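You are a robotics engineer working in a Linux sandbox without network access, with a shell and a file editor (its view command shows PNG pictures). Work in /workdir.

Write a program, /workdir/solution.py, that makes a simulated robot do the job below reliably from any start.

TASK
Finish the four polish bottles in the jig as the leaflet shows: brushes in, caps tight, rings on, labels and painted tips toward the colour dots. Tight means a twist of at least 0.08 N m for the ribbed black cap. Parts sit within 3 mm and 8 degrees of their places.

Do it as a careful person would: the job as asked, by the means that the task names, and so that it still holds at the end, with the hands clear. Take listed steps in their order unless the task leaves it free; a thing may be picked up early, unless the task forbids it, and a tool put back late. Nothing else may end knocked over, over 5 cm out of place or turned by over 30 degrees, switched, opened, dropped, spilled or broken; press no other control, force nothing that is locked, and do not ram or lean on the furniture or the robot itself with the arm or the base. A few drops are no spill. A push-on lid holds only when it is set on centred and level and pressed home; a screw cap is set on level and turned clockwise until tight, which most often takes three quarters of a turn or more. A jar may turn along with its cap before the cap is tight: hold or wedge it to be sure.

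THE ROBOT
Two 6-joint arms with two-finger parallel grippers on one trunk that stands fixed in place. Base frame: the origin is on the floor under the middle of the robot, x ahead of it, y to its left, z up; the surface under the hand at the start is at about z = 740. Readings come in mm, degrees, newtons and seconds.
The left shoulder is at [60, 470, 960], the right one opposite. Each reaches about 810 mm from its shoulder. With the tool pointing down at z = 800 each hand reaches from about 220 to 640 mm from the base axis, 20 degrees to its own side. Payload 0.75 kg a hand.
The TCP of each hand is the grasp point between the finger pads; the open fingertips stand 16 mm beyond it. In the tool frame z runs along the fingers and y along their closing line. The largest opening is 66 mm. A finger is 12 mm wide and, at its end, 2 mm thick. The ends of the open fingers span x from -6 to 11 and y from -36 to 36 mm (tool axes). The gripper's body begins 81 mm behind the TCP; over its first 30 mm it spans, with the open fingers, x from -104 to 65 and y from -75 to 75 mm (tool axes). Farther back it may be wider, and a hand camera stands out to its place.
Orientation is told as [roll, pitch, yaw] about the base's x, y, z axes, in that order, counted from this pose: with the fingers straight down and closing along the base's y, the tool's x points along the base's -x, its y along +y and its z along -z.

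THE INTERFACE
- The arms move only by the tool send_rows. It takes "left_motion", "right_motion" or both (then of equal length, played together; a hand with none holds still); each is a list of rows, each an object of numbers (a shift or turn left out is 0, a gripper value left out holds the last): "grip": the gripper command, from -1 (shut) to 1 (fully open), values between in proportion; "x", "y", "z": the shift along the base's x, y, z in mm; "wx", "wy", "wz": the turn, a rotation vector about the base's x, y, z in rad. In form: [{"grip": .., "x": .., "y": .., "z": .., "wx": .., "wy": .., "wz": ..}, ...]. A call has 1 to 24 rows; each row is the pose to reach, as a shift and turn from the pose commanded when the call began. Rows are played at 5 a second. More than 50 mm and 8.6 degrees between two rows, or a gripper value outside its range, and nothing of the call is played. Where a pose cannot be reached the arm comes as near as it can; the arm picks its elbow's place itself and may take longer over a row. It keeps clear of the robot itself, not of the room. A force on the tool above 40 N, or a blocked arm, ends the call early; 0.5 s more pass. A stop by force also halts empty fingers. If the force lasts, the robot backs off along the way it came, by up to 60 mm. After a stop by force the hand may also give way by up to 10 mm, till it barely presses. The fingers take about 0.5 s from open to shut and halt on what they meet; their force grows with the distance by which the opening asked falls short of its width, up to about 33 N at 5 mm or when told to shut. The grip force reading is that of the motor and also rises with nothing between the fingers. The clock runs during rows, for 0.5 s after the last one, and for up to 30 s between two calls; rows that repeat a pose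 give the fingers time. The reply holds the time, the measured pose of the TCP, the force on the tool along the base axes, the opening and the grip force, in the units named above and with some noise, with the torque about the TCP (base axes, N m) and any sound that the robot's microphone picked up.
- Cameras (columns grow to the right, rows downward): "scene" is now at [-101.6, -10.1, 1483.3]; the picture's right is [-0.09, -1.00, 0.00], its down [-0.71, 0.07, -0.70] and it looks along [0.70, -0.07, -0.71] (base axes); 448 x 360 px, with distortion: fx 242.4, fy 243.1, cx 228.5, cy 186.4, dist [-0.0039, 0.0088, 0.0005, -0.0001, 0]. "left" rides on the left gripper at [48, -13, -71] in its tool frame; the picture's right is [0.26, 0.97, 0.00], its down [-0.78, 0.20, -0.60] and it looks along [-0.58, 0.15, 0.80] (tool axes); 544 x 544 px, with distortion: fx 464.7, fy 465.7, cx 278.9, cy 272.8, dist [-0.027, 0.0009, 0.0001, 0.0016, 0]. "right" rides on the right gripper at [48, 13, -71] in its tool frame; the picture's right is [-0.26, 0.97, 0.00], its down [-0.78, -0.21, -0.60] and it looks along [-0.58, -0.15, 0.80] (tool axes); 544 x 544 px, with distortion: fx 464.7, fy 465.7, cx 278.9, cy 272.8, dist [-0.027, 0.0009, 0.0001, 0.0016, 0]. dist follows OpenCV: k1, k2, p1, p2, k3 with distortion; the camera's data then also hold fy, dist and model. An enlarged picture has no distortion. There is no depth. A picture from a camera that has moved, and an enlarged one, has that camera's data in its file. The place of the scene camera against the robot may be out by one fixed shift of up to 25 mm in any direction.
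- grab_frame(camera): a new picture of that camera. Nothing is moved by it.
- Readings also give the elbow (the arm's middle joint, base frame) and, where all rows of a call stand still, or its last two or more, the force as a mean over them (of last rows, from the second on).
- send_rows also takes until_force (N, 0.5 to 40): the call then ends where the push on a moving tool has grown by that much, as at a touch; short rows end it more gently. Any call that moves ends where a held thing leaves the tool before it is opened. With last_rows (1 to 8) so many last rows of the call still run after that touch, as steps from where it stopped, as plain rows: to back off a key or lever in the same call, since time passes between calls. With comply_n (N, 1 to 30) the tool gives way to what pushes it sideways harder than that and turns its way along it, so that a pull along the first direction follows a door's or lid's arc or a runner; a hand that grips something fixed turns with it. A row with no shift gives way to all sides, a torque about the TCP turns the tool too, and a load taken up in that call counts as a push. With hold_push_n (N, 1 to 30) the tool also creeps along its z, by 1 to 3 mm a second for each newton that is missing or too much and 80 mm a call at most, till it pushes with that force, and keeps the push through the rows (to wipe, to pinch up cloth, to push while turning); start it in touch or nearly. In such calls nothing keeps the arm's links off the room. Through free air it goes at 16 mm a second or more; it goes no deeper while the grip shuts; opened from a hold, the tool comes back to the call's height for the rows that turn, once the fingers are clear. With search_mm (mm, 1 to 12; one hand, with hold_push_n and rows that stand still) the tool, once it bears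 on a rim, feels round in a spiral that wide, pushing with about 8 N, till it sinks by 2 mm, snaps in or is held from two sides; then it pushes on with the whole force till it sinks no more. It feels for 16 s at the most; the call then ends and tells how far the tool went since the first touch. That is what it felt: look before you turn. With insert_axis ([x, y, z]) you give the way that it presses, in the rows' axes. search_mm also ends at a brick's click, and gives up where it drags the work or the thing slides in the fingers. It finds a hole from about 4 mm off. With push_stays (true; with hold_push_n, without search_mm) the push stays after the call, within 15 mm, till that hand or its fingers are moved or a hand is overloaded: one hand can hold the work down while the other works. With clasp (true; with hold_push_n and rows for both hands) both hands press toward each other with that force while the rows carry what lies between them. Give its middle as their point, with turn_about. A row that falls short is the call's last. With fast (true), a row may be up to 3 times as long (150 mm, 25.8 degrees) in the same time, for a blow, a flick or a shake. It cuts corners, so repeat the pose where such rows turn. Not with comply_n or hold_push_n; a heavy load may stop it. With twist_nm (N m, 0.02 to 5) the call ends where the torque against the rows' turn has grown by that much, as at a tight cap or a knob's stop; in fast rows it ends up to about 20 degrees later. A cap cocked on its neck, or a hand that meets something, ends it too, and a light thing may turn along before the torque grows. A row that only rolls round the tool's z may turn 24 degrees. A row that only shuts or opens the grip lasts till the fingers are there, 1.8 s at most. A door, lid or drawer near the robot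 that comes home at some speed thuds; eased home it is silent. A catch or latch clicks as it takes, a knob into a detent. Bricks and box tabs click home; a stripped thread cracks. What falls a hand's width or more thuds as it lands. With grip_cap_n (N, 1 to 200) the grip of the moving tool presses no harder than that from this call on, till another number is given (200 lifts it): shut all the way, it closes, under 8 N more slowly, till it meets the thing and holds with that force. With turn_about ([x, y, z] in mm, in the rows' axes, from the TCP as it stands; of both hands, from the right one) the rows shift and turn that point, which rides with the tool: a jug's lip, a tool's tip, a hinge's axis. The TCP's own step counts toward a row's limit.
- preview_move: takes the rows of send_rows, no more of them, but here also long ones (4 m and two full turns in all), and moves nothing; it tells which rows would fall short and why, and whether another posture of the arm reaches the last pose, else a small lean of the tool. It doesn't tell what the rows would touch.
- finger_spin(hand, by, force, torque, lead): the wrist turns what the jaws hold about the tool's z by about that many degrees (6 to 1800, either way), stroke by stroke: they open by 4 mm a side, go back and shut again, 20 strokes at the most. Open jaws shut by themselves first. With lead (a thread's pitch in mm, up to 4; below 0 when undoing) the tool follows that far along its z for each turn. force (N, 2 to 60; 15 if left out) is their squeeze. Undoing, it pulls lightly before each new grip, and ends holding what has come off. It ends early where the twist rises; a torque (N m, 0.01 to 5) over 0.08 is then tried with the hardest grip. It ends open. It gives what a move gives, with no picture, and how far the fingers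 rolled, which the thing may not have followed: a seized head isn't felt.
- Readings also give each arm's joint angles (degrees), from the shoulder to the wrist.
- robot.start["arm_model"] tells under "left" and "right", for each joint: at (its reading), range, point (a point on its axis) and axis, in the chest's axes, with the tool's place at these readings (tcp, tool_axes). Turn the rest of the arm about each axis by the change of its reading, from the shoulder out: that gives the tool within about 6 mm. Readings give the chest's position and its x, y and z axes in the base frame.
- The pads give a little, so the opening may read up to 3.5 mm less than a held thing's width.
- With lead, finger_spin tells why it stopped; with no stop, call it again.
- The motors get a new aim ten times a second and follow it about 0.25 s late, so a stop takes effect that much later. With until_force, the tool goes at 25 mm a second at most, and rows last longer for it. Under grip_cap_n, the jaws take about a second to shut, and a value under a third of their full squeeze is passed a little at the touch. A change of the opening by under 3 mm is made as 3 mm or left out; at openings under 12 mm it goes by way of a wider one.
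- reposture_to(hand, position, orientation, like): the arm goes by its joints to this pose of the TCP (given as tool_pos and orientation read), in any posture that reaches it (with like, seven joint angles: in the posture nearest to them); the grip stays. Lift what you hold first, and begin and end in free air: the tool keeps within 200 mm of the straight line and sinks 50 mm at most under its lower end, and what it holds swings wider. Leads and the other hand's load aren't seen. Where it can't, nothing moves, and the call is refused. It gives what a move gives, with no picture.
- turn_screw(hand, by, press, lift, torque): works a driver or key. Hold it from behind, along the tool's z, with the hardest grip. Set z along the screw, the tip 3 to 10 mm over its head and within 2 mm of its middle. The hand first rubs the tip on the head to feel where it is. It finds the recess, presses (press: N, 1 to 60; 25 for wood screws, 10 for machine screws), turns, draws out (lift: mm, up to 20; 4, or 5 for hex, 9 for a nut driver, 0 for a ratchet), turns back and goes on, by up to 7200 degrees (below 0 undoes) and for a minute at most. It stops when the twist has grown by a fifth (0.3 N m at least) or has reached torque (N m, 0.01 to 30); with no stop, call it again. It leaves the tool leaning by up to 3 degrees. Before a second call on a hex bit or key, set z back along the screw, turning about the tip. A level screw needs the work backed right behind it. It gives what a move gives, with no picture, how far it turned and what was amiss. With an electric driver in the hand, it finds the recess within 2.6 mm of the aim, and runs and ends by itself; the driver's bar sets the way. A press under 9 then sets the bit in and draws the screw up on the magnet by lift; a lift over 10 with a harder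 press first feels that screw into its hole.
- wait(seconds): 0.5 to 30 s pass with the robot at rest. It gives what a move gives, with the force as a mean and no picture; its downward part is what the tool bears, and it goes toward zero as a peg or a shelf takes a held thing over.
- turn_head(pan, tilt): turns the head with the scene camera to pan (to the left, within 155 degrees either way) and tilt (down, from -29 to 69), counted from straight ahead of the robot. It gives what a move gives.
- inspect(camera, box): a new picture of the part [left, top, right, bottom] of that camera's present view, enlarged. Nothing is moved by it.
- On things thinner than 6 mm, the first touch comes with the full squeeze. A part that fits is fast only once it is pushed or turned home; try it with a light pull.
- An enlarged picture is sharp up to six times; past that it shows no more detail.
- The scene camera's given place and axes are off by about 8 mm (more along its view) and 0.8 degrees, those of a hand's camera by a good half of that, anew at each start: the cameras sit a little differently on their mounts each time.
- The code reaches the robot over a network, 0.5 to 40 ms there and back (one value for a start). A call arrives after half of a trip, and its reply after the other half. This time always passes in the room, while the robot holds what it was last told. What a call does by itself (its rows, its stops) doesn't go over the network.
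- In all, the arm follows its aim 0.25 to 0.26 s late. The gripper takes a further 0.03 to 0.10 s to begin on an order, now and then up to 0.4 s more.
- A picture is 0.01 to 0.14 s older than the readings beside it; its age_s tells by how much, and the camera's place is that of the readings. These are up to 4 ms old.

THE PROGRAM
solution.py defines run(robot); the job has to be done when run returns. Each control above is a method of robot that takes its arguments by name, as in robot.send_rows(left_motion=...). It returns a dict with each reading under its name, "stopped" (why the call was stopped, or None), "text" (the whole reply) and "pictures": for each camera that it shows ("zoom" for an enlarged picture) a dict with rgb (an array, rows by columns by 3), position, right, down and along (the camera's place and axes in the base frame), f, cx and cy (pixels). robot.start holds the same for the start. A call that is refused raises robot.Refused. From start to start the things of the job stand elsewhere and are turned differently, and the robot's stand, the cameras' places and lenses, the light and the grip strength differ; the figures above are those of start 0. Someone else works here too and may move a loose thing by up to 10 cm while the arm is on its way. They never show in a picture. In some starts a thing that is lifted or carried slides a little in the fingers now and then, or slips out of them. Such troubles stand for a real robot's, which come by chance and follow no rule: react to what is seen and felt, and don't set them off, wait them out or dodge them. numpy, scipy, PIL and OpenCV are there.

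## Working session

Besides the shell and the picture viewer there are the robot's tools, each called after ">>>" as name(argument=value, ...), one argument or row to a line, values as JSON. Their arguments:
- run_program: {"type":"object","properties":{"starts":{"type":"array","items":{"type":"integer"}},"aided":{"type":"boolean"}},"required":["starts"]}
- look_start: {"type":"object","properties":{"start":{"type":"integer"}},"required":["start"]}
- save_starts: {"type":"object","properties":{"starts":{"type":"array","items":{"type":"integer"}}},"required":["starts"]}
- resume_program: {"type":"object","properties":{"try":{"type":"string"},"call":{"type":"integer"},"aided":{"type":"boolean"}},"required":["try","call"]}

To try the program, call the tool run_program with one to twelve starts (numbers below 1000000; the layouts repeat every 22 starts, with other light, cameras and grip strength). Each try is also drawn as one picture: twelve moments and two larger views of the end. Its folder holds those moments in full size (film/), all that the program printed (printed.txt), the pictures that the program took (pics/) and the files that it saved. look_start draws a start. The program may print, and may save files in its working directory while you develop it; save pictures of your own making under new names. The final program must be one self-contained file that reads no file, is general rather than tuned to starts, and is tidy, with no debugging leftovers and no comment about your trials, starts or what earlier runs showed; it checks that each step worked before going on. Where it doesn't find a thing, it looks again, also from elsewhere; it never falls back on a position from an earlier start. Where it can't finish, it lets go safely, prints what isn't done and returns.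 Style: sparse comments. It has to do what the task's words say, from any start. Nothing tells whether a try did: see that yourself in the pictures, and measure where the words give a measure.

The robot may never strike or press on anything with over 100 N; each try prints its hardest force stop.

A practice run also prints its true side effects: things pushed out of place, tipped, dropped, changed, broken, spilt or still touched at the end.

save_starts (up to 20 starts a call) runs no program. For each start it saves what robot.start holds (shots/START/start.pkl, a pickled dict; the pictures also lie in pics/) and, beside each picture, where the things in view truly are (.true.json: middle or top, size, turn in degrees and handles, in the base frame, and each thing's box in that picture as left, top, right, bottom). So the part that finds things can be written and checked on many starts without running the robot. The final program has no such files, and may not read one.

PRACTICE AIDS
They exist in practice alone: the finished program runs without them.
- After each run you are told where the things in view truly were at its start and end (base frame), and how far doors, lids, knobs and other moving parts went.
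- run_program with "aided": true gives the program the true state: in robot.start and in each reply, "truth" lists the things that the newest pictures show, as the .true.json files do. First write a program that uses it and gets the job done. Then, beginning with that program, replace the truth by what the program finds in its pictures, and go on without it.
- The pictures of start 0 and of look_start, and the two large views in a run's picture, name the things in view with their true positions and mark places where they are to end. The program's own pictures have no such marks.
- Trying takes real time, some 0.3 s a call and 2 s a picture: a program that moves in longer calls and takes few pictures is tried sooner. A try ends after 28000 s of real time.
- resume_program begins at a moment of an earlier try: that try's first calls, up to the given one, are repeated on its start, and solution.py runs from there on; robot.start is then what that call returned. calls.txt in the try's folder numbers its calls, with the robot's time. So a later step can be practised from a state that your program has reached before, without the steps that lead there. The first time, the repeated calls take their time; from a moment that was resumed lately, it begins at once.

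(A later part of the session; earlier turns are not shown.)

```bash
cd /workdir; cat src/25_find.py src/30_arm.py
```

```text
def spot_jig(view, guess=None, cov=None):
    """The pose of the jig that puts its dots on blobs of their colours, or None."""
    spots = []
    for colour in COLOURS:
        uv, area = view.blobs(colour, 15)
        places = view.on_level(uv, JIG_TOP)
        slant = np.abs(view.rays(uv)[:, 2]) / (view.rays(uv) @ view.T[:3, 2])
        size = area / view.scale(places) ** 2 / slant
        near = True if guess is None else norm(places - apply(guess, DOTS[len(spots)])) < 60
        keep = (size > 60) & (size < 300) & near
        spots.append([None] + list(zip(uv[keep], places[keep]))[:6])
    best = (0, None)
    for choice in itertools.product(*spots):
        have = [i for i in range(4) if choice[i] is not None]
        if len(have) >= 3:
            places = np.array([choice[i][1] for i in have])
            line, origin = np.polyfit(DOTS[have, 0], places, 1)
            miss = norm(places - origin - DOTS[have, :1] * line).max()
            worth = len(have) - miss / 4 - 6 * abs(norm(line) - 1)
            if worth > best[0]:
                T = flat(*origin, heading(line)) @ pose((0, -DOTS[0, 1], 0))
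                best = (worth, T, have, np.array([choice[i][0] for i in have]))
    if best[0] < 1:
        return None
    _, T, have, uv = best
    if guess is None:
        return T
    T, prior = guess, np.linalg.inv(cov)
    for _ in range(5):
        points = apply(T, DOTS[have])
        J = np.vstack([pixel_motion(view, points, np.tile(n, (len(have), 1)), T[:3, 3]) for n in np.eye(2)])
        miss = (uv - view.project(points)).T.ravel()
        T = moved(T, np.linalg.solve(J.T @ J + prior, J.T @ miss - prior @ gap(T, guess, T[:3, 3])))
    return T


def spot_board(view, shape, others):
    """Fits a board to the largest patch of wood."""
    wood = cv2.morphologyEx(np.uint8(view.tone("wood") > 0.5), cv2.MORPH_OPEN, np.ones((5, 5)))
    patches = cv2.findContours(wood, cv2.RETR_EXTERNAL, cv2.CHAIN_APPROX_SIMPLE)[0]
    if not patches:
        return None
    border = view.on_level(max(patches, key=cv2.contourArea)[:, 0], TABLE + 8)
    (x, y), (a, b), yaw = cv2.minAreaRect(np.float32(border[:, :2]))
    cov = spread(20, 20, 8, 1, 1, 5)
    fits = [Fit([view], shape, flat(x, y, TABLE + 8, yaw + 90 * (b > a) + flip), cov, others, 25) for flip in (0, 180)]
    best = max(fits, key=lambda fit: fit.score)
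    return best if best.score > 0.45 else None


def floor_at(point, supports):
    for body in supports:
        solid = body.shape.solids[0]
        if solid.distance(np.r_[apply(inv(body.T), point)[:2], solid.centre[2]]) < 0:
            return body.at[2]
    return TABLE


def levelled(shape, T, within=10):
    """The pose made exactly upright or lying if it nearly is, else None."""
    R = T[:3, :3]
    axes = {"bottle": (X, -X, Y, -Y, Z), "ring": (Z, -Z), "cap": (Z, -Z, unit(R[2] * (1, 1, 0)))}.get(shape.name, ())
    for axis in axes:
        tilt = angle(R @ axis, Z)
        if tilt < within and norm(axis) > 0:
            return pose(T[:3, 3], turn(unit(np.cross(R @ axis, Z)) * tilt) @ R)
    return None


def grounded(shape, T, eye, floor):
    """The pose slid along the line of sight till the thing touches that level."""
    ray = T[:3, 3] - eye
    return shifted(T, ray / ray[2] * (floor - apply(T, shape.points)[:, 2].min()))


def at_rest(views, shape, T, others, supports, reach):
    """Fits of a thing that lies level or leans on something, marked down as far as they are unlikely."""
    def nearest(fit):
        filled = apply(fit.T, shape.surface)
        return min([solid.distance(apply(inv(body.T), filled)).min()
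                    for body in supports for solid in body.shape.solids], default=9.0)

    level, eye = levelled(shape, T), views[0].eye
    fits = []
    if level is not None:
        for floor in {TABLE} | {body.at[2] for body in supports}:
            guess = grounded(shape, level, eye, floor)
            if any(floor_at(guess[:3, 3] + d, supports) == floor for d in circle(4, 0, 4)):
                fits.append(Fit(views, shape, guess, spread(6, 6, 1, 0.4, 0.4, 10), others, reach + 1))
    if level is None or angle(level[:3, 2], T[:3, 2]) > 3:
        fit = Fit(views, shape, grounded(shape, T, eye, TABLE), spread(8, 8, 3, 10, 10, 12), others, reach)
        fit = Fit(views, shape, grounded(shape, fit.T, eye, TABLE), spread(6, 6, 1.5, 8, 8, 8), others, 1.5, fit.T)
        fit.score -= 0.03 + 0.07 * ramp(nearest(fit), 2, 5)
        fits.append(fit)
    for fit in fits:
        fit.score -= 0.2 * ramp(-nearest(fit), 2.5, 6) + 0.05 * (shape.name == "ring" and fit.T[2, 2] < 0.5)
    return fits


def proposals(view, shape, at, span, others, count):
    """Poses near a point in which the shape covers the most of its tone."""
    half = int(shape.radius * 1.15 + 2)
    size = 2 * (half + int(span)) + 1
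    patch = View(np.zeros((size, size, 3), np.uint8), norm(at - view.eye), (size // 2, size // 2),
                 pose(view.eye, frame_with_z(at - view.eye, view.T[:3, 0])))
    pixels = grid(range(size), range(size))[:, ::-1]
    rays = patch.rays(pixels)
    uv = view.project(view.eye + 100 * rays).reshape(size, size, 2)
    blur = max(0.4 * view.scale(at), 0.3)
    own, white = (sample(cv2.GaussianBlur(view.tone(name), (0, 0), blur), uv) for name in (shape.tone, "white"))
    if shape.name == "cap":
        own = cv2.morphologyEx(own, cv2.MORPH_CLOSE, np.ones((4, 4)))
    if shape.name == "bottle":
        own = np.maximum(own, white * cv2.morphologyEx(own, cv2.MORPH_CLOSE, np.ones((17, 17))) * 0.6)
    tones = np.full(len(rays), shape.tone, object)
    known = view.shows(uv) & ~hidden(view.eye, view.eye + (patch.f - 8) * rays, view.screens + others,
                                     tones, grow=0.5).reshape(size, size)
    evidence = [np.float32((own - 0.3) * known), np.float32(0.7 * (white - 0.5) * known)]
    found = []
    for R in shape.attitudes:
        T, canvas = pose(at, R), np.zeros((size, size), np.uint8)
        for solid in sorted(shape.solids, key=lambda solid: -norm(apply(T, solid.centre) - view.eye)):
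            stamp(canvas, patch.project(apply(T, solid.points)), 1 + (solid.tone != shape.tone))
        rims = [np.float32(patch.project(apply(T, mark.points))) for mark in shape.marks if mark.window]
        if rims:
            area, hole = cv2.intersectConvexConvex(*map(cv2.convexHull, rims))
            if area > 4:
                stamp(canvas, hole, 0)
        canvas = canvas[size // 2 - half:size // 2 + half + 1, size // 2 - half:size // 2 + half + 1]
        match = sum(cv2.matchTemplate(evidence[i - 1], np.float32(canvas == i), cv2.TM_CCORR)
                    for i in range(1, canvas.max() + 1))
        _, worth, _, corner = cv2.minMaxLoc(match)
        found.append((worth, pose(view.eye + patch.f * patch.rays(np.add(corner, half)), R)))
    chosen = {True: [], False: []}
    for worth, T in sorted(found, key=lambda option: -option[0]):
        steady = levelled(shape, T) is not None
        group = chosen[steady]
        if worth > 50 and len(group) < count and all(differ(shape, T, U) for U in group):
            group.append(T)
    return chosen[True] + chosen[False]


def differ(shape, A, B):
    if norm(A[:3, 3] - B[:3, 3]) > 6:
        return True
    R = A[:3, :3].T @ B[:3, :3]
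    spin = abs(wrap(heading(R[:, 0]), 90 if shape.name == "bottle" else 360))
    return R[2, 2] < 0.92 or (spin > 22 and shape.name in ("bottle", "ring"))


def turned_over(T):
    return T @ pose(R=turn(X * 180))


def detect(views, shape, at, span, others, supports):
    """The best fit of a thing that rests near a point, or None."""
    fits = []
    for view in views[:2]:
        for T in proposals(view, shape, at, span, others, 5 if shape.name == "bottle" else 3):
            tries = at_rest([view], shape, T, others, supports, 3.5)
            fits += sorted(tries, key=lambda fit: -fit.score)[:2]
    starts = []
    for fit in sorted(fits, key=lambda fit: -fit.score):
        if fit.score > 0.2 and len(starts) < 6 and all(differ(shape, fit.T, T) for T in starts):
            starts.append(fit.T)
    if shape.name == "cap":
        starts = starts[:3] + [T @ pose(Z * along) for T in starts[:1] for along in (-5, 5)]
        starts += [turned_over(T) for T in starts]
    fits = [fit for T in starts for fit in at_rest(views, shape, T, others, supports, 3.0)]
    return max(fits, key=lambda fit: fit.score, default=None)


def patch_values(view, image, T, points, facing, others):
    """The picture's values at those points of a face that show, and how squarely it is seen."""
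    points = apply(T, points)
    uv = view.project(points)
    shown = view.shows(uv) & ~hidden(view.eye, points, view.screens + others, grow=1.0)
    weight = ramp(unit(view.eye - points.mean(0)) @ T[:3, :3] @ facing, 0.2, 0.45) * ramp(shown.mean(), 0.2, 0.5)
    return (np.median(sample(image, uv[None, shown])), weight) if weight else (0.0, 0.0)


def quarter(T, count):
    return T @ pose(R=turn(Z * 90 * count))


def label_signs(view, T, colour, others):
    """For each side of a bottle: above 0 where the label shows, below 0 where there is none."""
    signs = np.zeros(4)
    for k in range(4):
        (label, weight), (foot, _) = (
            patch_values(view, view.tone(colour), quarter(T, k), grid(range(-8, 9, 2), [-14], heights), -Y, others)
            for heights in (range(-4, 6), range(-19, -9)))
        white, _ = patch_values(view, view.tone("white"), quarter(T, k), grid(range(-8, 9, 2), [-14], range(-4, 6)), -Y, others)
        signs[k] = weight * (-1 if label > 0.6 else (label < 0.3) * max(foot > 0.5, 0.6 * (white > 0.7)))
    return signs


def bore_signs(view, T, others):
    """For the lower and the upper end of a cap: above 0 where the bore shows, below 0 where it is shut."""
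    view.tone("black")
    signs = np.zeros(2)
    for k, end in enumerate((-1, 1)):
        (inner, weight), (rim, seen) = (
            patch_values(view, view.smooth.sum(2), T, lathe(*[(r, 18 * end) for r in radii]), Z * end, others)
            for radii in ((2, 3.5, 5), (7.6, 8.2)))
        signs[k] = min(weight, seen) * (2 * ramp(inner / max(rim, 1), 0.93, 0.8) - 1)
    return signs


# ------------------------------------------------------- cameras and arms

def picture_pose(picture):
    axes = np.array([picture[name] for name in ("right", "down", "along")], float).T
    return pose(picture["position"], Rotation.from_matrix(axes).as_matrix())


class Camera:
    """Subclasses tell where it is, given the errors found so far."""

    def __init__(self, robot, name, sigmas):
        self.robot, self.name, self.sigmas = robot, name, np.array(sigmas, float)
        self.errors, self.cov = np.zeros(len(sigmas)), np.diag(self.sigmas ** 2)
        self.lens = robot.start["pictures"][name]
        self.size = np.array(self.lens["rgb"].shape[1::-1])
        self.balance, self.q = white_balance(self.lens["rgb"]), None

    def screens(self):
        return []

    def pixel(self, point):
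        p = apply(inv(self.place(self.q)), point)
        return self.lens["f"] * p[..., :2] / np.maximum(p[..., 2:], 1) + (self.lens["cx"], self.lens["cy"])

    def look(self, at=None, span=None):
        """The whole view, or the part of it that shows a ball of that radius."""
        corner, size = np.zeros(2), self.size
        if at is not None:
            depth = max(apply(inv(self.place(self.q)), at)[2], 1)
            size = self.size * np.clip(2 * span * self.lens["f"] / depth / self.size.min(), 1 / 6, 1)
            corner = np.clip(self.pixel(at) - size / 2, 0, self.size - size)
        box = [int(v) for v in np.round(np.r_[corner, corner + size])]
        picture = self.robot.inspect(camera=self.name, box=box)["pictures"]["zoom"]
        view = View(picture["rgb"] * self.balance, picture["f"], (picture["cx"], picture["cy"]),
                    self.place(self.q), self.screens(), self.slop)
        view.camera, view.q = self, self.q
        return view

    def doubt(self, q, about):
        """Covariance of the pose that a thing at that place seems to have."""
        J = self.jacobian(q, about)
        return J @ self.cov @ J.T + self.jitter(q, about)

    def jitter(self, q, about):
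        J = np.hstack([slides(np.eye(3)), screws(np.eye(3), self.place(q)[:3, 3], about)])
        return J @ spread(0.4, 0.4, 0.4, *[self.wobble] * 3) @ J.T


class Head(Camera):
    wobble, slop = 0.02, 4.0

    def __init__(self, robot):
        super().__init__(robot, "scene", [15, 15, 15, 0.8, 0.8, 0.8])
        self.given = picture_pose(self.lens)

    def place(self, q):
        return moved(self.given, self.errors)

    def jacobian(self, q, about):
        return np.hstack([slides(np.eye(3)), screws(np.eye(3), self.place(q)[:3, 3], about)])


PAD = np.array([3.4, 0.0, 12.0])
FRICTION = np.array([0.27, 0.68, 0.42, 0.12, 0.15, 0.27])
RUN_UP = np.array([0.4, 1.2, 0.6, 1.0, 1.2, 0.8])
GIVE = np.array([0.0, 0.16, 0.15, 0.75, 0.35, 0.0])


def sag(q):
    """How far the command has to lead each joint to bear the arm's weight."""
    T, places, axes = chain(q)
    links = ((1, 0.8, places[2] / 2), (2, 0.7, (places[2] + places[3]) / 2),
             (5, 0.9, places[3] + 90 * T[:3, 2] - 5 * T[:3, 0]))
    lean = np.cross(Z, axes)
    return GIVE * 9.81e-3 * sum(mass * np.sum((centre - places) * lean, 1) * (np.arange(6) <= last)
                                for last, mass, centre in links)


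class Arm(Camera):
    """Its errors: six joint offsets, a shift of the shoulder, a step of the camera on its mount."""
    wobble, slop = 0.15, 1.5

    def __init__(self, robot, name):
        super().__init__(robot, name, [1.5, 1.5, 1.5, 3, 3, 3, 6, 6, 4, 4, 4, 4, 0.5, 0.5, 0.5])
        self.side = 1 if name == "left" else -1
        self.shoulder = np.array([60.0, 470.0 * self.side, 960.0])
        self.read(robot.start)
        self.slack, self.grip, self.sighted = np.zeros(6), 1.0, False
        self.load = self.held = None
        self.order, self.spindle = self.lead(self.q), 0 * Z
        axes = self.nominal(self.q)[:3, :3].T @ picture_pose(self.lens)[:3, :3]
        self.given = pose((48.05, -12.72 * self.side, -70.95), axes)

    def read(self, reply):
        R = Rotation.from_euler("xyz", reply[self.name + "_orientation"], degrees=True).as_matrix() @ DOWN
        q = joints_for(pose(np.array(reply[self.name + "_tool_pos"]) - self.shoulder, R))
        told = np.array(reply[self.name + "_joint angles"])[[0, 1, 3, 4, 5, 6]]
        told = told * ((-1, 1, 1, -1, 1, -1) if self.side > 0 else 1)
        self.q = q if np.all(np.abs(q - told) < 1.5) else told
        self.opening = reply[self.name + "_opening"]
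        self.stopped = reply.get("stopped")
        self.reply = reply

    def nominal(self, q):
        return shifted(chain(q)[0], self.shoulder)

    def lead(self, q):
        return self.nominal(q + sag(q) + FRICTION * self.slack)

    def tool(self, q=None):
        return shifted(self.nominal((self.q if q is None else q) + self.errors[:6]), self.errors[6:9])

    def joints(self, T):
        return joints_for(shifted(T, -self.shoulder - self.errors[6:9])) - self.errors[:6]

    def mount(self):
        return moved(self.given, self.errors[9:])

    def place(self, q):
        return self.tool(q) @ self.mount()

    def jacobian(self, q, about):
        T, places, axes = chain(q + self.errors[:6])
        return np.hstack([screws(axes, places + self.shoulder + self.errors[6:9], about), slides(np.eye(3)),
                          slides(T[:3, :3].T), screws(T[:3, :3].T, self.place(q)[:3, 3], about)])

    def screens(self):
        return [Body(fingers(self.opening), self.tool())]

    def play(self, orders, grips=None, **options):
        """Sends commanded poses, split up as far as the limits on rows ask."""
        rows, last = [], self.order
        for i, order in enumerate(orders):
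            step = gap(order, last)
            count = int(max(norm(step[:3]) / 48, norm(step[3:]) / 8.3)) + 1
            rows += [(moved(last, step * k / count), self.grip if grips is None else grips[i])
                     for k in range(1, count + 1)]
            last = order
        for first in range(0, len(rows), 24):
            batch = rows[first:first + 24]
            steps = [gap(order, self.order) * np.r_[1, 1, 1, [np.pi / 180] * 3] for order, _ in batch]
            motion = [dict(zip(("x", "y", "z", "wx", "wy", "wz", "grip"), map(float, (*step, grip))))
                      for step, (_, grip) in zip(steps, batch)]
            self.read(self.robot.send_rows(**{self.name + "_motion": motion}, **options))
            self.order, self.grip = batch[-1]
            if self.stopped:
                self.slack = np.zeros(6)
                self.order, self.spindle = self.lead(self.q), 0.1 * Z
                return False
        return True

    def anchor(self):
        """Reckons the commanded pose anew after a free move. The spindle averages what such moves tell of its z axis."""
        order = self.lead(self.q)
        self.order, self.spindle = order, 0.95 * order[:3, :3].T @ self.order[:3, :3] @ self.spindle + Z

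    def follow(self, path, free=True, hold=1, **options):
        """Runs through joint angles, leading each joint by its friction and its sag."""
        orders, last = [], self.q
        for q in path:
            slack = np.where(np.abs(q - last) > 0.02, np.sign(q - last), self.slack)
            reverses, self.slack = any(slack[:3] != self.slack[:3]), slack
            orders += [self.lead(last)] * (reverses and not orders) + [self.lead(q)]
            last = q
        done = self.play(orders + orders[-1:] * hold, **options)
        if free and done:
            self.anchor()
        return done

    def line(self, T, pace=8.0, **options):
        """Moves the tool straight to a pose, by that many millimetres a row."""
        start = self.tool()
        step = gap(T, start)
        shares = np.linspace(0, 1, int(max(norm(step[:3]) / pace, norm(step[3:]) / 5)) + 2)[1:]
        path = self.joints(np.array([moved(start, step * share) for share in shares]))
        path = path[np.isfinite(path).all(1)]
        if len(path) < 0.6 * len(shares):
            raise Trouble("out of reach")
        return self.follow(path, **options)

    def miss(self, T, point=PAD):
        return gap(T, self.tool(), apply(self.tool(), point))

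    def push(self):
        """By how many millimetres the command lies lower than the last free move has needed."""
        return self.lead(self.q)[2, 3] - self.order[2, 3]

    def nudge(self, step, point=PAD, rows=1):
        about = apply(self.order, point)
        return self.play([moved(self.order, step * (k + 1) / rows, about) for k in range(rows)])

    def roll(self, by, pace=8.0, sink=0.0, **options):
        """Turns the last joint alone; clockwise from above for a hand that points down."""
        step = np.r_[-Z * sink, self.order[:3, :3] @ unit(self.spindle) * by]
        count = int(abs(by) / pace + 0.99)
        return self.play([moved(self.order, step * (k + 1) / count) for k in range(count)], **options)

    def settle(self, T, point=PAD, onward=-Z, within=0.6, tries=5):
        """Runs up to a pose, each joint from the side on which it will go on, till friction leaves little miss."""
        trend = self.joints(shifted(T, onward * 15)) - self.joints(T)
        self.slack, mark = np.where(trend < -0.05, -1.0, 1.0), T
        for count in range(tries):
            q = self.joints(mark)
            if not np.isfinite(q).all():
                raise Trouble("out of reach")
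            path = [q - self.slack * (RUN_UP + 2 * FRICTION)] * 2 + [q - self.slack * RUN_UP * k for k in (0.6, 0.3, 0, 0)]
            if not self.play([self.lead(q) for q in path]):
                raise Trouble("the hand met something")
            miss = self.miss(T, point)
            if norm(np.cross(miss[:3], onward)) < within * (1 + 0.15 * count) and norm(miss[:3]) < 2.5:
                break
            mark = moved(mark, miss * (0.6, 0.6, 0.6, 0.3, 0.3, 0.3), apply(mark, point))
        self.anchor()

    def sweep(self, *corners, pace=40.0):
        """Joint angles along a path through the corners, easing in and out."""
        corners = np.array([self.q, *corners])
        lengths = np.max(np.abs(np.diff(corners, axis=0)) * (10, 10, 7, 5, 5, 5), 1) + 1e-6
        run = np.r_[0, np.cumsum(lengths)]
        count = int(run[-1] / pace + 2)
        pace_of = np.minimum(1, np.minimum(np.arange(count) + 1, count - np.arange(count) - 0.6) / 2.5)
        at = np.cumsum(pace_of) / pace_of.sum() * run[-1]
        return np.stack([np.interp(at, run, corners[:, j]) for j in range(6)], 1)

    def set_opening(self, opening, hold=3, **options):
        self.play([self.order] * (1 + hold), [np.clip(opening / 33 - 1, -1, 1)] * (1 + hold), **options)


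class Calibration:
    """Finds the errors of arms and cameras from pictures of the fingers and of flat things."""

    def __init__(self, cameras):
        self.cameras, self.sightings, self.places, self.marks = cameras, [], [], {}

    def mark(self, body):
        """From now on the body counts as a landmark that lies at a new place."""
        self.marks[body] = len(self.places)
        self.places.append(body.T)

    def add(self, view, fit, body=None):
        """Takes in a fit of a landmark or, with none given, of the fingers."""
        rough = 0.8 if fit.shape.name == "board" else 0.15
        cov = np.linalg.inv(fit.info + np.eye(6) * 1e-4) + spread(rough, rough, rough, 0.1, 0.1, 0.1)
        seen = inv(view.T) @ fit.T
        self.sightings.append((view.camera, view.q, seen, cov, self.marks.get(body)))
        self.solve()
        view.renew()
        fit.T = view.T @ seen
        if body:
            body.T = self.places[self.marks[body]]

    def solve(self):
        ends = np.cumsum([0] + [len(camera.errors) for camera in self.cameras])
        spans = {camera: slice(a, b) for camera, a, b in zip(self.cameras, ends, ends[1:])}
        sigmas = np.concatenate([camera.sigmas for camera in self.cameras] + [[1e3] * 3] * len(self.places))
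        level = np.eye(6)[:, [0, 1, 5]]
        for _ in range(3):
            H = np.diag(sigmas ** -2.0)
            g = H @ np.concatenate([camera.errors for camera in self.cameras] + [np.zeros(3)] * len(self.places))
            for camera, q, seen, cov, index in self.sightings:
                seen = camera.place(q) @ seen
                about = seen[:3, 3]
                J = np.zeros((6, len(sigmas)))
                J[:, spans[camera]] = camera.jacobian(q, about)
                if index is None:
                    J[:, spans[camera]][:, :9] = 0
                    miss = -gap(camera.tool(q), seen)
                else:
                    J[:, ends[-1] + 3 * index:][:, :3] = -level
                    miss, cov = -gap(self.places[index], seen), cov + camera.jitter(q, about)
                W = np.linalg.inv(cov)
                W /= np.sqrt(1 + miss @ W @ miss / 12)
                H += J.T @ W @ J
                g += J.T @ W @ miss
            step = -np.linalg.solve(H, g)
            for camera, span in spans.items():
                camera.errors, camera.cov = camera.errors + step[span], np.linalg.inv(H[span, span])
            self.places = [moved(T, level @ d) for T, d in zip(self.places, step[ends[-1]:].reshape(-1, 3))]
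```

```bash
cd /workdir; cat src/40_space.py src/45_grasps.py
```

```text
# ---------------------------------------------------------------- free space

def fixture(*spans):
    return Body(Shape("fixture", [Solid(block(*spans))]), np.eye(4))


STAND = fixture((-200, 188), (-700, 700), (700, 838))
CLUTTER = fixture((200, 800), (-500, 520), (700, 802))


def distances(points, bodies, far=30.0, floor=TABLE):
    """How far each point is from the table and the bodies, counted up to a limit."""
    cloud = points.reshape(-1, 3)
    d = np.minimum(cloud[:, 2] - floor, far)
    x, y, z = np.ascontiguousarray(cloud.T)
    for body in bodies:
        for solid in body.shape.solids:
            corners = apply(body.T, solid.points)
            low, high = corners.min(0) - far, corners.max(0) + far
            near = np.flatnonzero((z < high[2]) & (x > low[0]) & (x < high[0]) & (y > low[1]) & (y < high[1]))
            if len(near):
                d[near] = np.minimum(d[near], solid.distance(apply(inv(body.T), cloud[near])))
    return d.reshape(points.shape[:-1])


def carried(poses, points):
    return points @ np.swapaxes(poses[..., :3, :3], -1, -2) + poses[..., None, :3, 3]


def room(poses, points, bodies, far=30.0):
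    """For each tool pose, the least distance of the points that ride on it."""
    return np.concatenate([distances(carried(poses[i:i + 200], points), bodies, far).min(-1)
                           for i in range(0, len(poses), 200)] + [[]])


def poses_from(places, axes):
    T = np.zeros(np.broadcast_shapes(places.shape[:-1], axes.shape[:-2]) + (4, 4))
    T[..., :3, :3], T[..., :3, 3], T[..., 3, 3] = axes, places, 1
    return T


def raised(arm, q, height):
    """Joint angles with the tool that much higher, drawn in as far as the reach asks."""
    T = arm.tool(q)
    inward = -unit((T[:3, 3] - HAND * T[:3, 2] - arm.shoulder) * (1, 1, 0))
    for pull in (0, 4, 10, 20, 40):
        up = arm.joints(shifted(T, Z * height + inward * pull))
        if within_limits(up):
            return up
    return q - np.degrees(height / 550) * np.eye(6)[1]


def route(arm, goal, points, bodies, margin=22.0):
    """Corners of a low but clear path to the joint angles."""
    ends = room(np.array([arm.tool(), arm.tool(goal)]), points, bodies)
    heights = sorted(itertools.product((0, 25, 55, 90, 140), repeat=2), key=lambda h: max(h) + sum(h))
    best = (-np.inf, None)
    for first, second in heights:
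        corners = np.array([arm.q, raised(arm, arm.q, first), raised(arm, goal, second), goal])
        legs = [np.linspace(a, b, int(np.abs(b - a).max() / 2) + 2) for a, b in zip(corners, corners[1:])]
        poses = np.array([arm.tool(q) for q in np.vstack(legs)])
        run = np.r_[0, np.cumsum(norm(np.diff(poses[:, :3, 3], axis=0)))]
        wanted = np.minimum(np.minimum(ends[0] - 2 + 0.2 * run, ends[1] - 2 + 0.2 * (run[-1] - run)), margin)
        upright = np.r_[np.ones(len(legs[0])), np.zeros(len(legs[1])), np.ones(len(legs[2]))] > 0
        wanted[upright] = min(ends.min() - 2, 6)
        spare = np.min(room(poses, points, bodies) - wanted)
        if spare >= 0:
            return corners[1:]
        best = max(best, (spare, corners[1:]), key=lambda option: option[0])
    if best[0] < -12:
        raise Trouble("no clear path")
    return best[1]


POSTURES = np.array([aim(azimuth, tilt, roll) for tilt in (0, 12, 24, 36, 48, 58)
                     for azimuth in range(0, 360, 20 if tilt else 360) for roll in range(-180, 180, 20)])


def viewpoints(arm, at, distance):
    """Joint angles, tool poses and camera places from which a point shows between the fingers."""
    mount = arm.mount()
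    sight = mount[:3, :3] @ unit(np.array([0, -0.12, 1]))
    eyes = at - distance * POSTURES @ sight
    poses = poses_from(eyes - POSTURES @ mount[:3, 3], POSTURES)
    q = arm.joints(poses)
    keep = within_limits(q) & (np.abs(q[:, 3]) < 70) & (eyes[:, 2] > at[2] + 0.35 * distance)
    return q[keep], poses[keep], eyes[keep]


# ------------------------------------------------------------------ grasps

TILTS = np.arange(-135, 136, 9)


def pinches(shape, closings, width, holds):
    """Tool poses in the thing's frame for each closing line and each (contact, depth, cost)."""
    axes = np.array([turn(y * tilt) @ np.stack([np.cross(y, z), y, z], 1)
                     for y in closings for z in [X if abs(y[2]) > 0.5 else -Z]
                     for tilt in (around(9) if abs(y[2]) > 0.5 else TILTS)])
    found = []
    for contact, depth, cost in holds:
        tools = poses_from(np.array(contact) - axes @ (PAD[0], 0, depth), axes)
        points = carried(tools, finger_points(width + 1.5))
        clear = np.min([solid.distance(points).min(1) for solid in shape.solids], 0) > 0
        found.append((tools[clear], np.full(clear.sum(), width), np.full(clear.sum(), cost)))
    return found


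@functools.cache
def grasps(kind):
    """Tool poses in the part's frame, the widths that they hold and how much they are to be avoided."""
    def level(*azimuths):
        return [turn(Z * azimuth) @ X for azimuth in azimuths]

    if kind == "bottle":
        shape = bottle(None)
        found = (pinches(shape, level(*around(90)), 28.0, [(Z * 3, 9.5, 0), (Z * -3, 8, 0.2), (Z * 5, 12, 0.6)])
                 + pinches(shape, level(*around(15)), 12.4, [(Z * 18.5, 12, 2.0)])
                 + pinches(shape, (Z, -Z), 48.0, [(Z * 0, 9, 1.0)]))
    elif kind == "cap":
        found = (pinches(CAP, level(*around(15)), 19.8, [(Z * 5, 7, 0), (Z * 2, 11, 0.3)])
                 + pinches(CAP, (Z, -Z), 36.0, [(Z * 0, 10, 1.0)]))
    elif kind == "ring":
        found = [grasp for azimuth in range(-48, 49, 12) for grasp in pinches(
            ring(None), level(azimuth, azimuth + 180), 28.0,
            [(Z * 0, 12.7, abs(azimuth) / 70), (Z * 1.5, 13, 0.5 + abs(azimuth) / 70), (Z * 2.5, 14, 1.2 + abs(azimuth) / 70)])]
    else:
        found = pinches(BRUSH, level(*around(15)), 9.0, [(Z * 20.5, 11.5, 0), (Z * 21.5, 13, 0.4)])
    return tuple(np.concatenate(column) for column in zip(*found))


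def hand_points(opening):
    return np.vstack([finger_points(opening), HAND_BODY])


def strain(arm, tools, rise=25.0):
    """How awkward tool poses are; infinite if they, or those somewhat above, are out of reach."""
    q = arm.joints(tools)
    spare = np.minimum(q - JOINT_LOW, JOINT_HIGH - q)
    tilt = angle(tools[..., :3, 2], -Z)
    cost = (ramp(spare, 15, 0).sum(-1) + (tilt / 50) ** 2 + ramp(tools[..., 2, 0], 0, -0.7)
            + np.abs(q[..., 5]) / 400 + np.abs(q[..., 3]) / 90)
    corners = hand_points(20)
    corners = corners[ConvexHull(corners).vertices]
    ok = within_limits(q) & (tilt < 75)
    ok[ok] = (within_limits(arm.joints(shifted(tools[ok], Z * rise)))
              & ((tools[ok][:, 2, :3] @ corners.T).min(1) + tools[ok][:, 2, 3] > TABLE + 1))
    return np.where(ok, cost, np.inf)


def crowding(tool, width, bodies, back):
    """The best opening for coming to a pose from that far back, and how tight it is; infinite if it hits."""
    best = (np.inf, None)
    poses = np.array([tool] + [shifted(tool, Z * 5 + back * share) for share in (0, 0.3, 0.6, 1)])
    for extra in (16, 8):
        opening = min(width + extra, 66)
        d = distances(carried(poses, hand_points(opening)), bodies, 12)
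        if d.min() > 0.5:
            fine = len(finger_points(opening))
            cost = 1.5 * ramp(d[1:, :fine].min(), 5.5, 0) + 2 * ramp(d[:, fine:].min(), 12, 0) + 0.8 * (extra < 10)
            best = min(best, (cost, opening), key=lambda option: option[0])
            if cost < 0.8:
                break
    return best


def resting(part, spot, R):
    T = pose((*spot, 0), R)
    return shifted(T, Z * (TABLE - apply(T, part.shape.points)[:, 2].min()))


def stages(part, spots):
    """Poses in which a part can be put down for a new grasp."""
    kinds = [np.eye(3)] * (part.kind != "brush")
    if part.kind != "ring" and part.T[2, 2] < 0.7:
        lowest = min(range(4), key=lambda k: quarter(part.T, k)[2, 0])
        kinds.append(turn(Y * 90) @ turn(Z * -90 * lowest))
    return np.array([resting(part, spot, turn(Z * yaw) @ R) for spot in spots for R in kinds for yaw in around(18)])


class Move:
    """One grasp and the pose to which it carries the part."""

    def __init__(self, arm, reach, grasp, width, opening, target, final, cost):
        self.arm, self.reach, self.grasp, self.width, self.opening = arm, reach, grasp, width, opening
        self.target, self.final, self.cost = target, final, cost


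def plan_move(arm, part, goals, spots, bodies, rise, slant=0.0, direct=True):
    """The first move of the cheapest way to one of the goals, or None. The grasp may be askew by the slant."""
    tools, widths, flaws = grasps(part.kind)
    askew = [np.eye(4)] if not slant else [inv(part.T) @ moved(part.T, np.r_[0, 0, 0, axis * slant])
                                           for axis in (X, -X, Y, -Y, Z, -Z)]
    targets = np.concatenate([goals, stages(part, spots).reshape(-1, 4, 4)])
    final = np.arange(len(targets)) < len(goals)
    placing = strain(arm, targets[:, None] @ tools) * np.where(final, 1.5, 0.7)[:, None]
    onward = np.where(final, 0, np.inf)
    for _ in range(2):
        onward[~final] = (placing[~final] + flaws + (placing + onward[:, None]).min(0)).min(1) + 2.5
    if not direct:
        onward[final] = np.inf
    placing = placing + onward[:, None]
    picking = strain(arm, part.T @ np.array(askew)[:, None] @ tools, rise) + flaws
    total = picking + placing.min(0)
    best = None
    for variant, i in zip(*np.unravel_index(np.argsort(total, axis=None)[:500], total.shape)):
        if total[variant, i] >= (best.cost if best else np.inf):
            break
        reach = askew[variant] @ tools[i]
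        tool = part.T @ reach
        tight, opening = crowding(tool, widths[i] + slant / 3, bodies, -tool[:3, 2] * 40)
        for k in np.argsort(placing[:, i])[:6 * (opening is not None)]:
            cost = picking[variant, i] + tight + placing[k, i]
            if cost < (best.cost if best else np.inf):
                cost += crowding(targets[k] @ tools[i], widths[i] - 6, bodies, Z * 40)[0]
            if cost < (best.cost if best else np.inf):
                best = Move(arm, reach, tools[i], widths[i], opening, targets[k], final[k], cost)
    return best


# ------------------------------------------------------- drawing the jig near

SHOULDERS = np.array([(60, 470), (60, -470)])
JIG_RIM = np.vstack([grid(np.linspace(-150, 150, 9), (-33, 33)), grid((-150, 150), (0,))])


def plane(states, points):
    """Points of the jig for states of x, y and yaw in radians."""
    c, s = np.cos(states[..., None, 2]), np.sin(states[..., None, 2])
    x, y = points[..., 0], points[..., 1]
    return np.stack([c * x - s * y, s * x + c * y], -1) + states[..., None, :2]


def state_of(T):
    return np.r_[T[:2, 3], np.radians(heading(T[:3, 0]))]


def remoteness(states):
    """By how many millimetres the jig misses a place where the arms can work upright over all its pockets."""
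    reach = norm(plane(states, POCKETS)[..., None, :] - SHOULDERS)
    near_edge = plane(states, JIG_RIM)[..., 0].min(-1)
    return (np.maximum(reach.min(-1).max(-1) - 555, 0) + np.maximum(reach.max((-1, -2)) - 630, 0)
            + 2 * np.maximum(235 - near_edge, 0))


def dragged(states, pins, ends, spin_radius, steps=10):
    """The states through which the jig slides while a pin in it is drawn straight to a point."""
    track = []
    for left in range(steps, 0, -1):
        arm = plane(states, pins[:, None])[:, 0] - states[:, :2]
        step = (ends - states[:, :2] - arm) / left
        shift = ((spin_radius ** 2 * step + arm * np.sum(arm * step, 1, keepdims=True))
                 / (spin_radius ** 2 + np.sum(arm ** 2, 1, keepdims=True)))
        states = states + np.c_[shift, (arm[:, 0] * shift[:, 1] - arm[:, 1] * shift[:, 0]) / spin_radius ** 2]
        track.append(states)
    return np.array(track)


def plan_pull(T, slots, bodies):
    """The first of the pulls that bring the jig near: the arm's number, the pocket and where it is drawn to."""
    taken = np.ones((300, 400), np.uint8)
    for body in bodies:
        for solid in body.shape.solids:
            stamp(taken, (apply(body.T, solid.points)[:, 1::-1] + (600, 0)) / 3, 0)
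    free = cv2.distanceTransform(taken, cv2.DIST_L2, 3) * 3

    def clearance(states):
        cells = np.int32((plane(states, JIG_RIM) + (0, 600)) / 3 + 0.5)
        return free[np.clip(cells[..., 0], 0, 299), np.clip(cells[..., 1], 0, 399)].min(-1)

    steps = np.vstack([circle(length, 0, 24) for length in (30, 55, 85, 120, 160, 200)])[:, :2]
    states, spent, firsts, best = state_of(T)[None], np.zeros(1), None, (np.inf, None)
    for _ in range(4):
        parent, slot, step = np.int32(grid(range(len(states)), slots, range(len(steps)))).T
        starts = plane(states[parent], POCKETS[slot, None])[:, 0]
        ends = starts + steps[step]
        reach = np.maximum(*(norm(points[:, None] - SHOULDERS) for points in (starts, ends)))
        keep = (reach.min(1) < 650) & (ends[:, 0] > 250) & (ends[:, 0] < 580)
        parent, slot, step, ends, reach = (column[keep] for column in (parent, slot, step, ends, reach))
        tracks = np.array([dragged(states[parent], POCKETS[slot], ends, radius) for radius in (80, 110)])
        squeeze = np.maximum(np.minimum(clearance(states)[parent], 18) - clearance(tracks), 0).mean(1).max(0)
        spent = (spent[parent] + 12 + 0.04 * norm(steps[step]) + 12 * squeeze + 0.3 * np.maximum(reach.min(1) - 600, 0)
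                 + 40 * np.abs(tracks[0, -1, :, 2] - tracks[1, -1, :, 2]))
        firsts = np.c_[reach.argmin(1), slot, ends] if firsts is None else firsts[parent]
        states = tracks[:, -1].mean(0)
        total = spent + 1.5 * remoteness(states)
        _, distinct = np.unique(np.round(states[np.argsort(total)] / (35, 35, 0.3)), axis=0, return_index=True)
        beam = np.argsort(total)[np.sort(distinct)[:30]]
        if not len(beam):
            break
        best = min(best, (total[beam[0]], firsts[beam[0]]), key=lambda option: option[0])
        states, spent, firsts = states[beam], spent[beam], firsts[beam]
    if best[1] is None:
        raise Trouble("the jig is out of reach")
    return int(best[1][0]), int(best[1][1]), best[1][2:]
```

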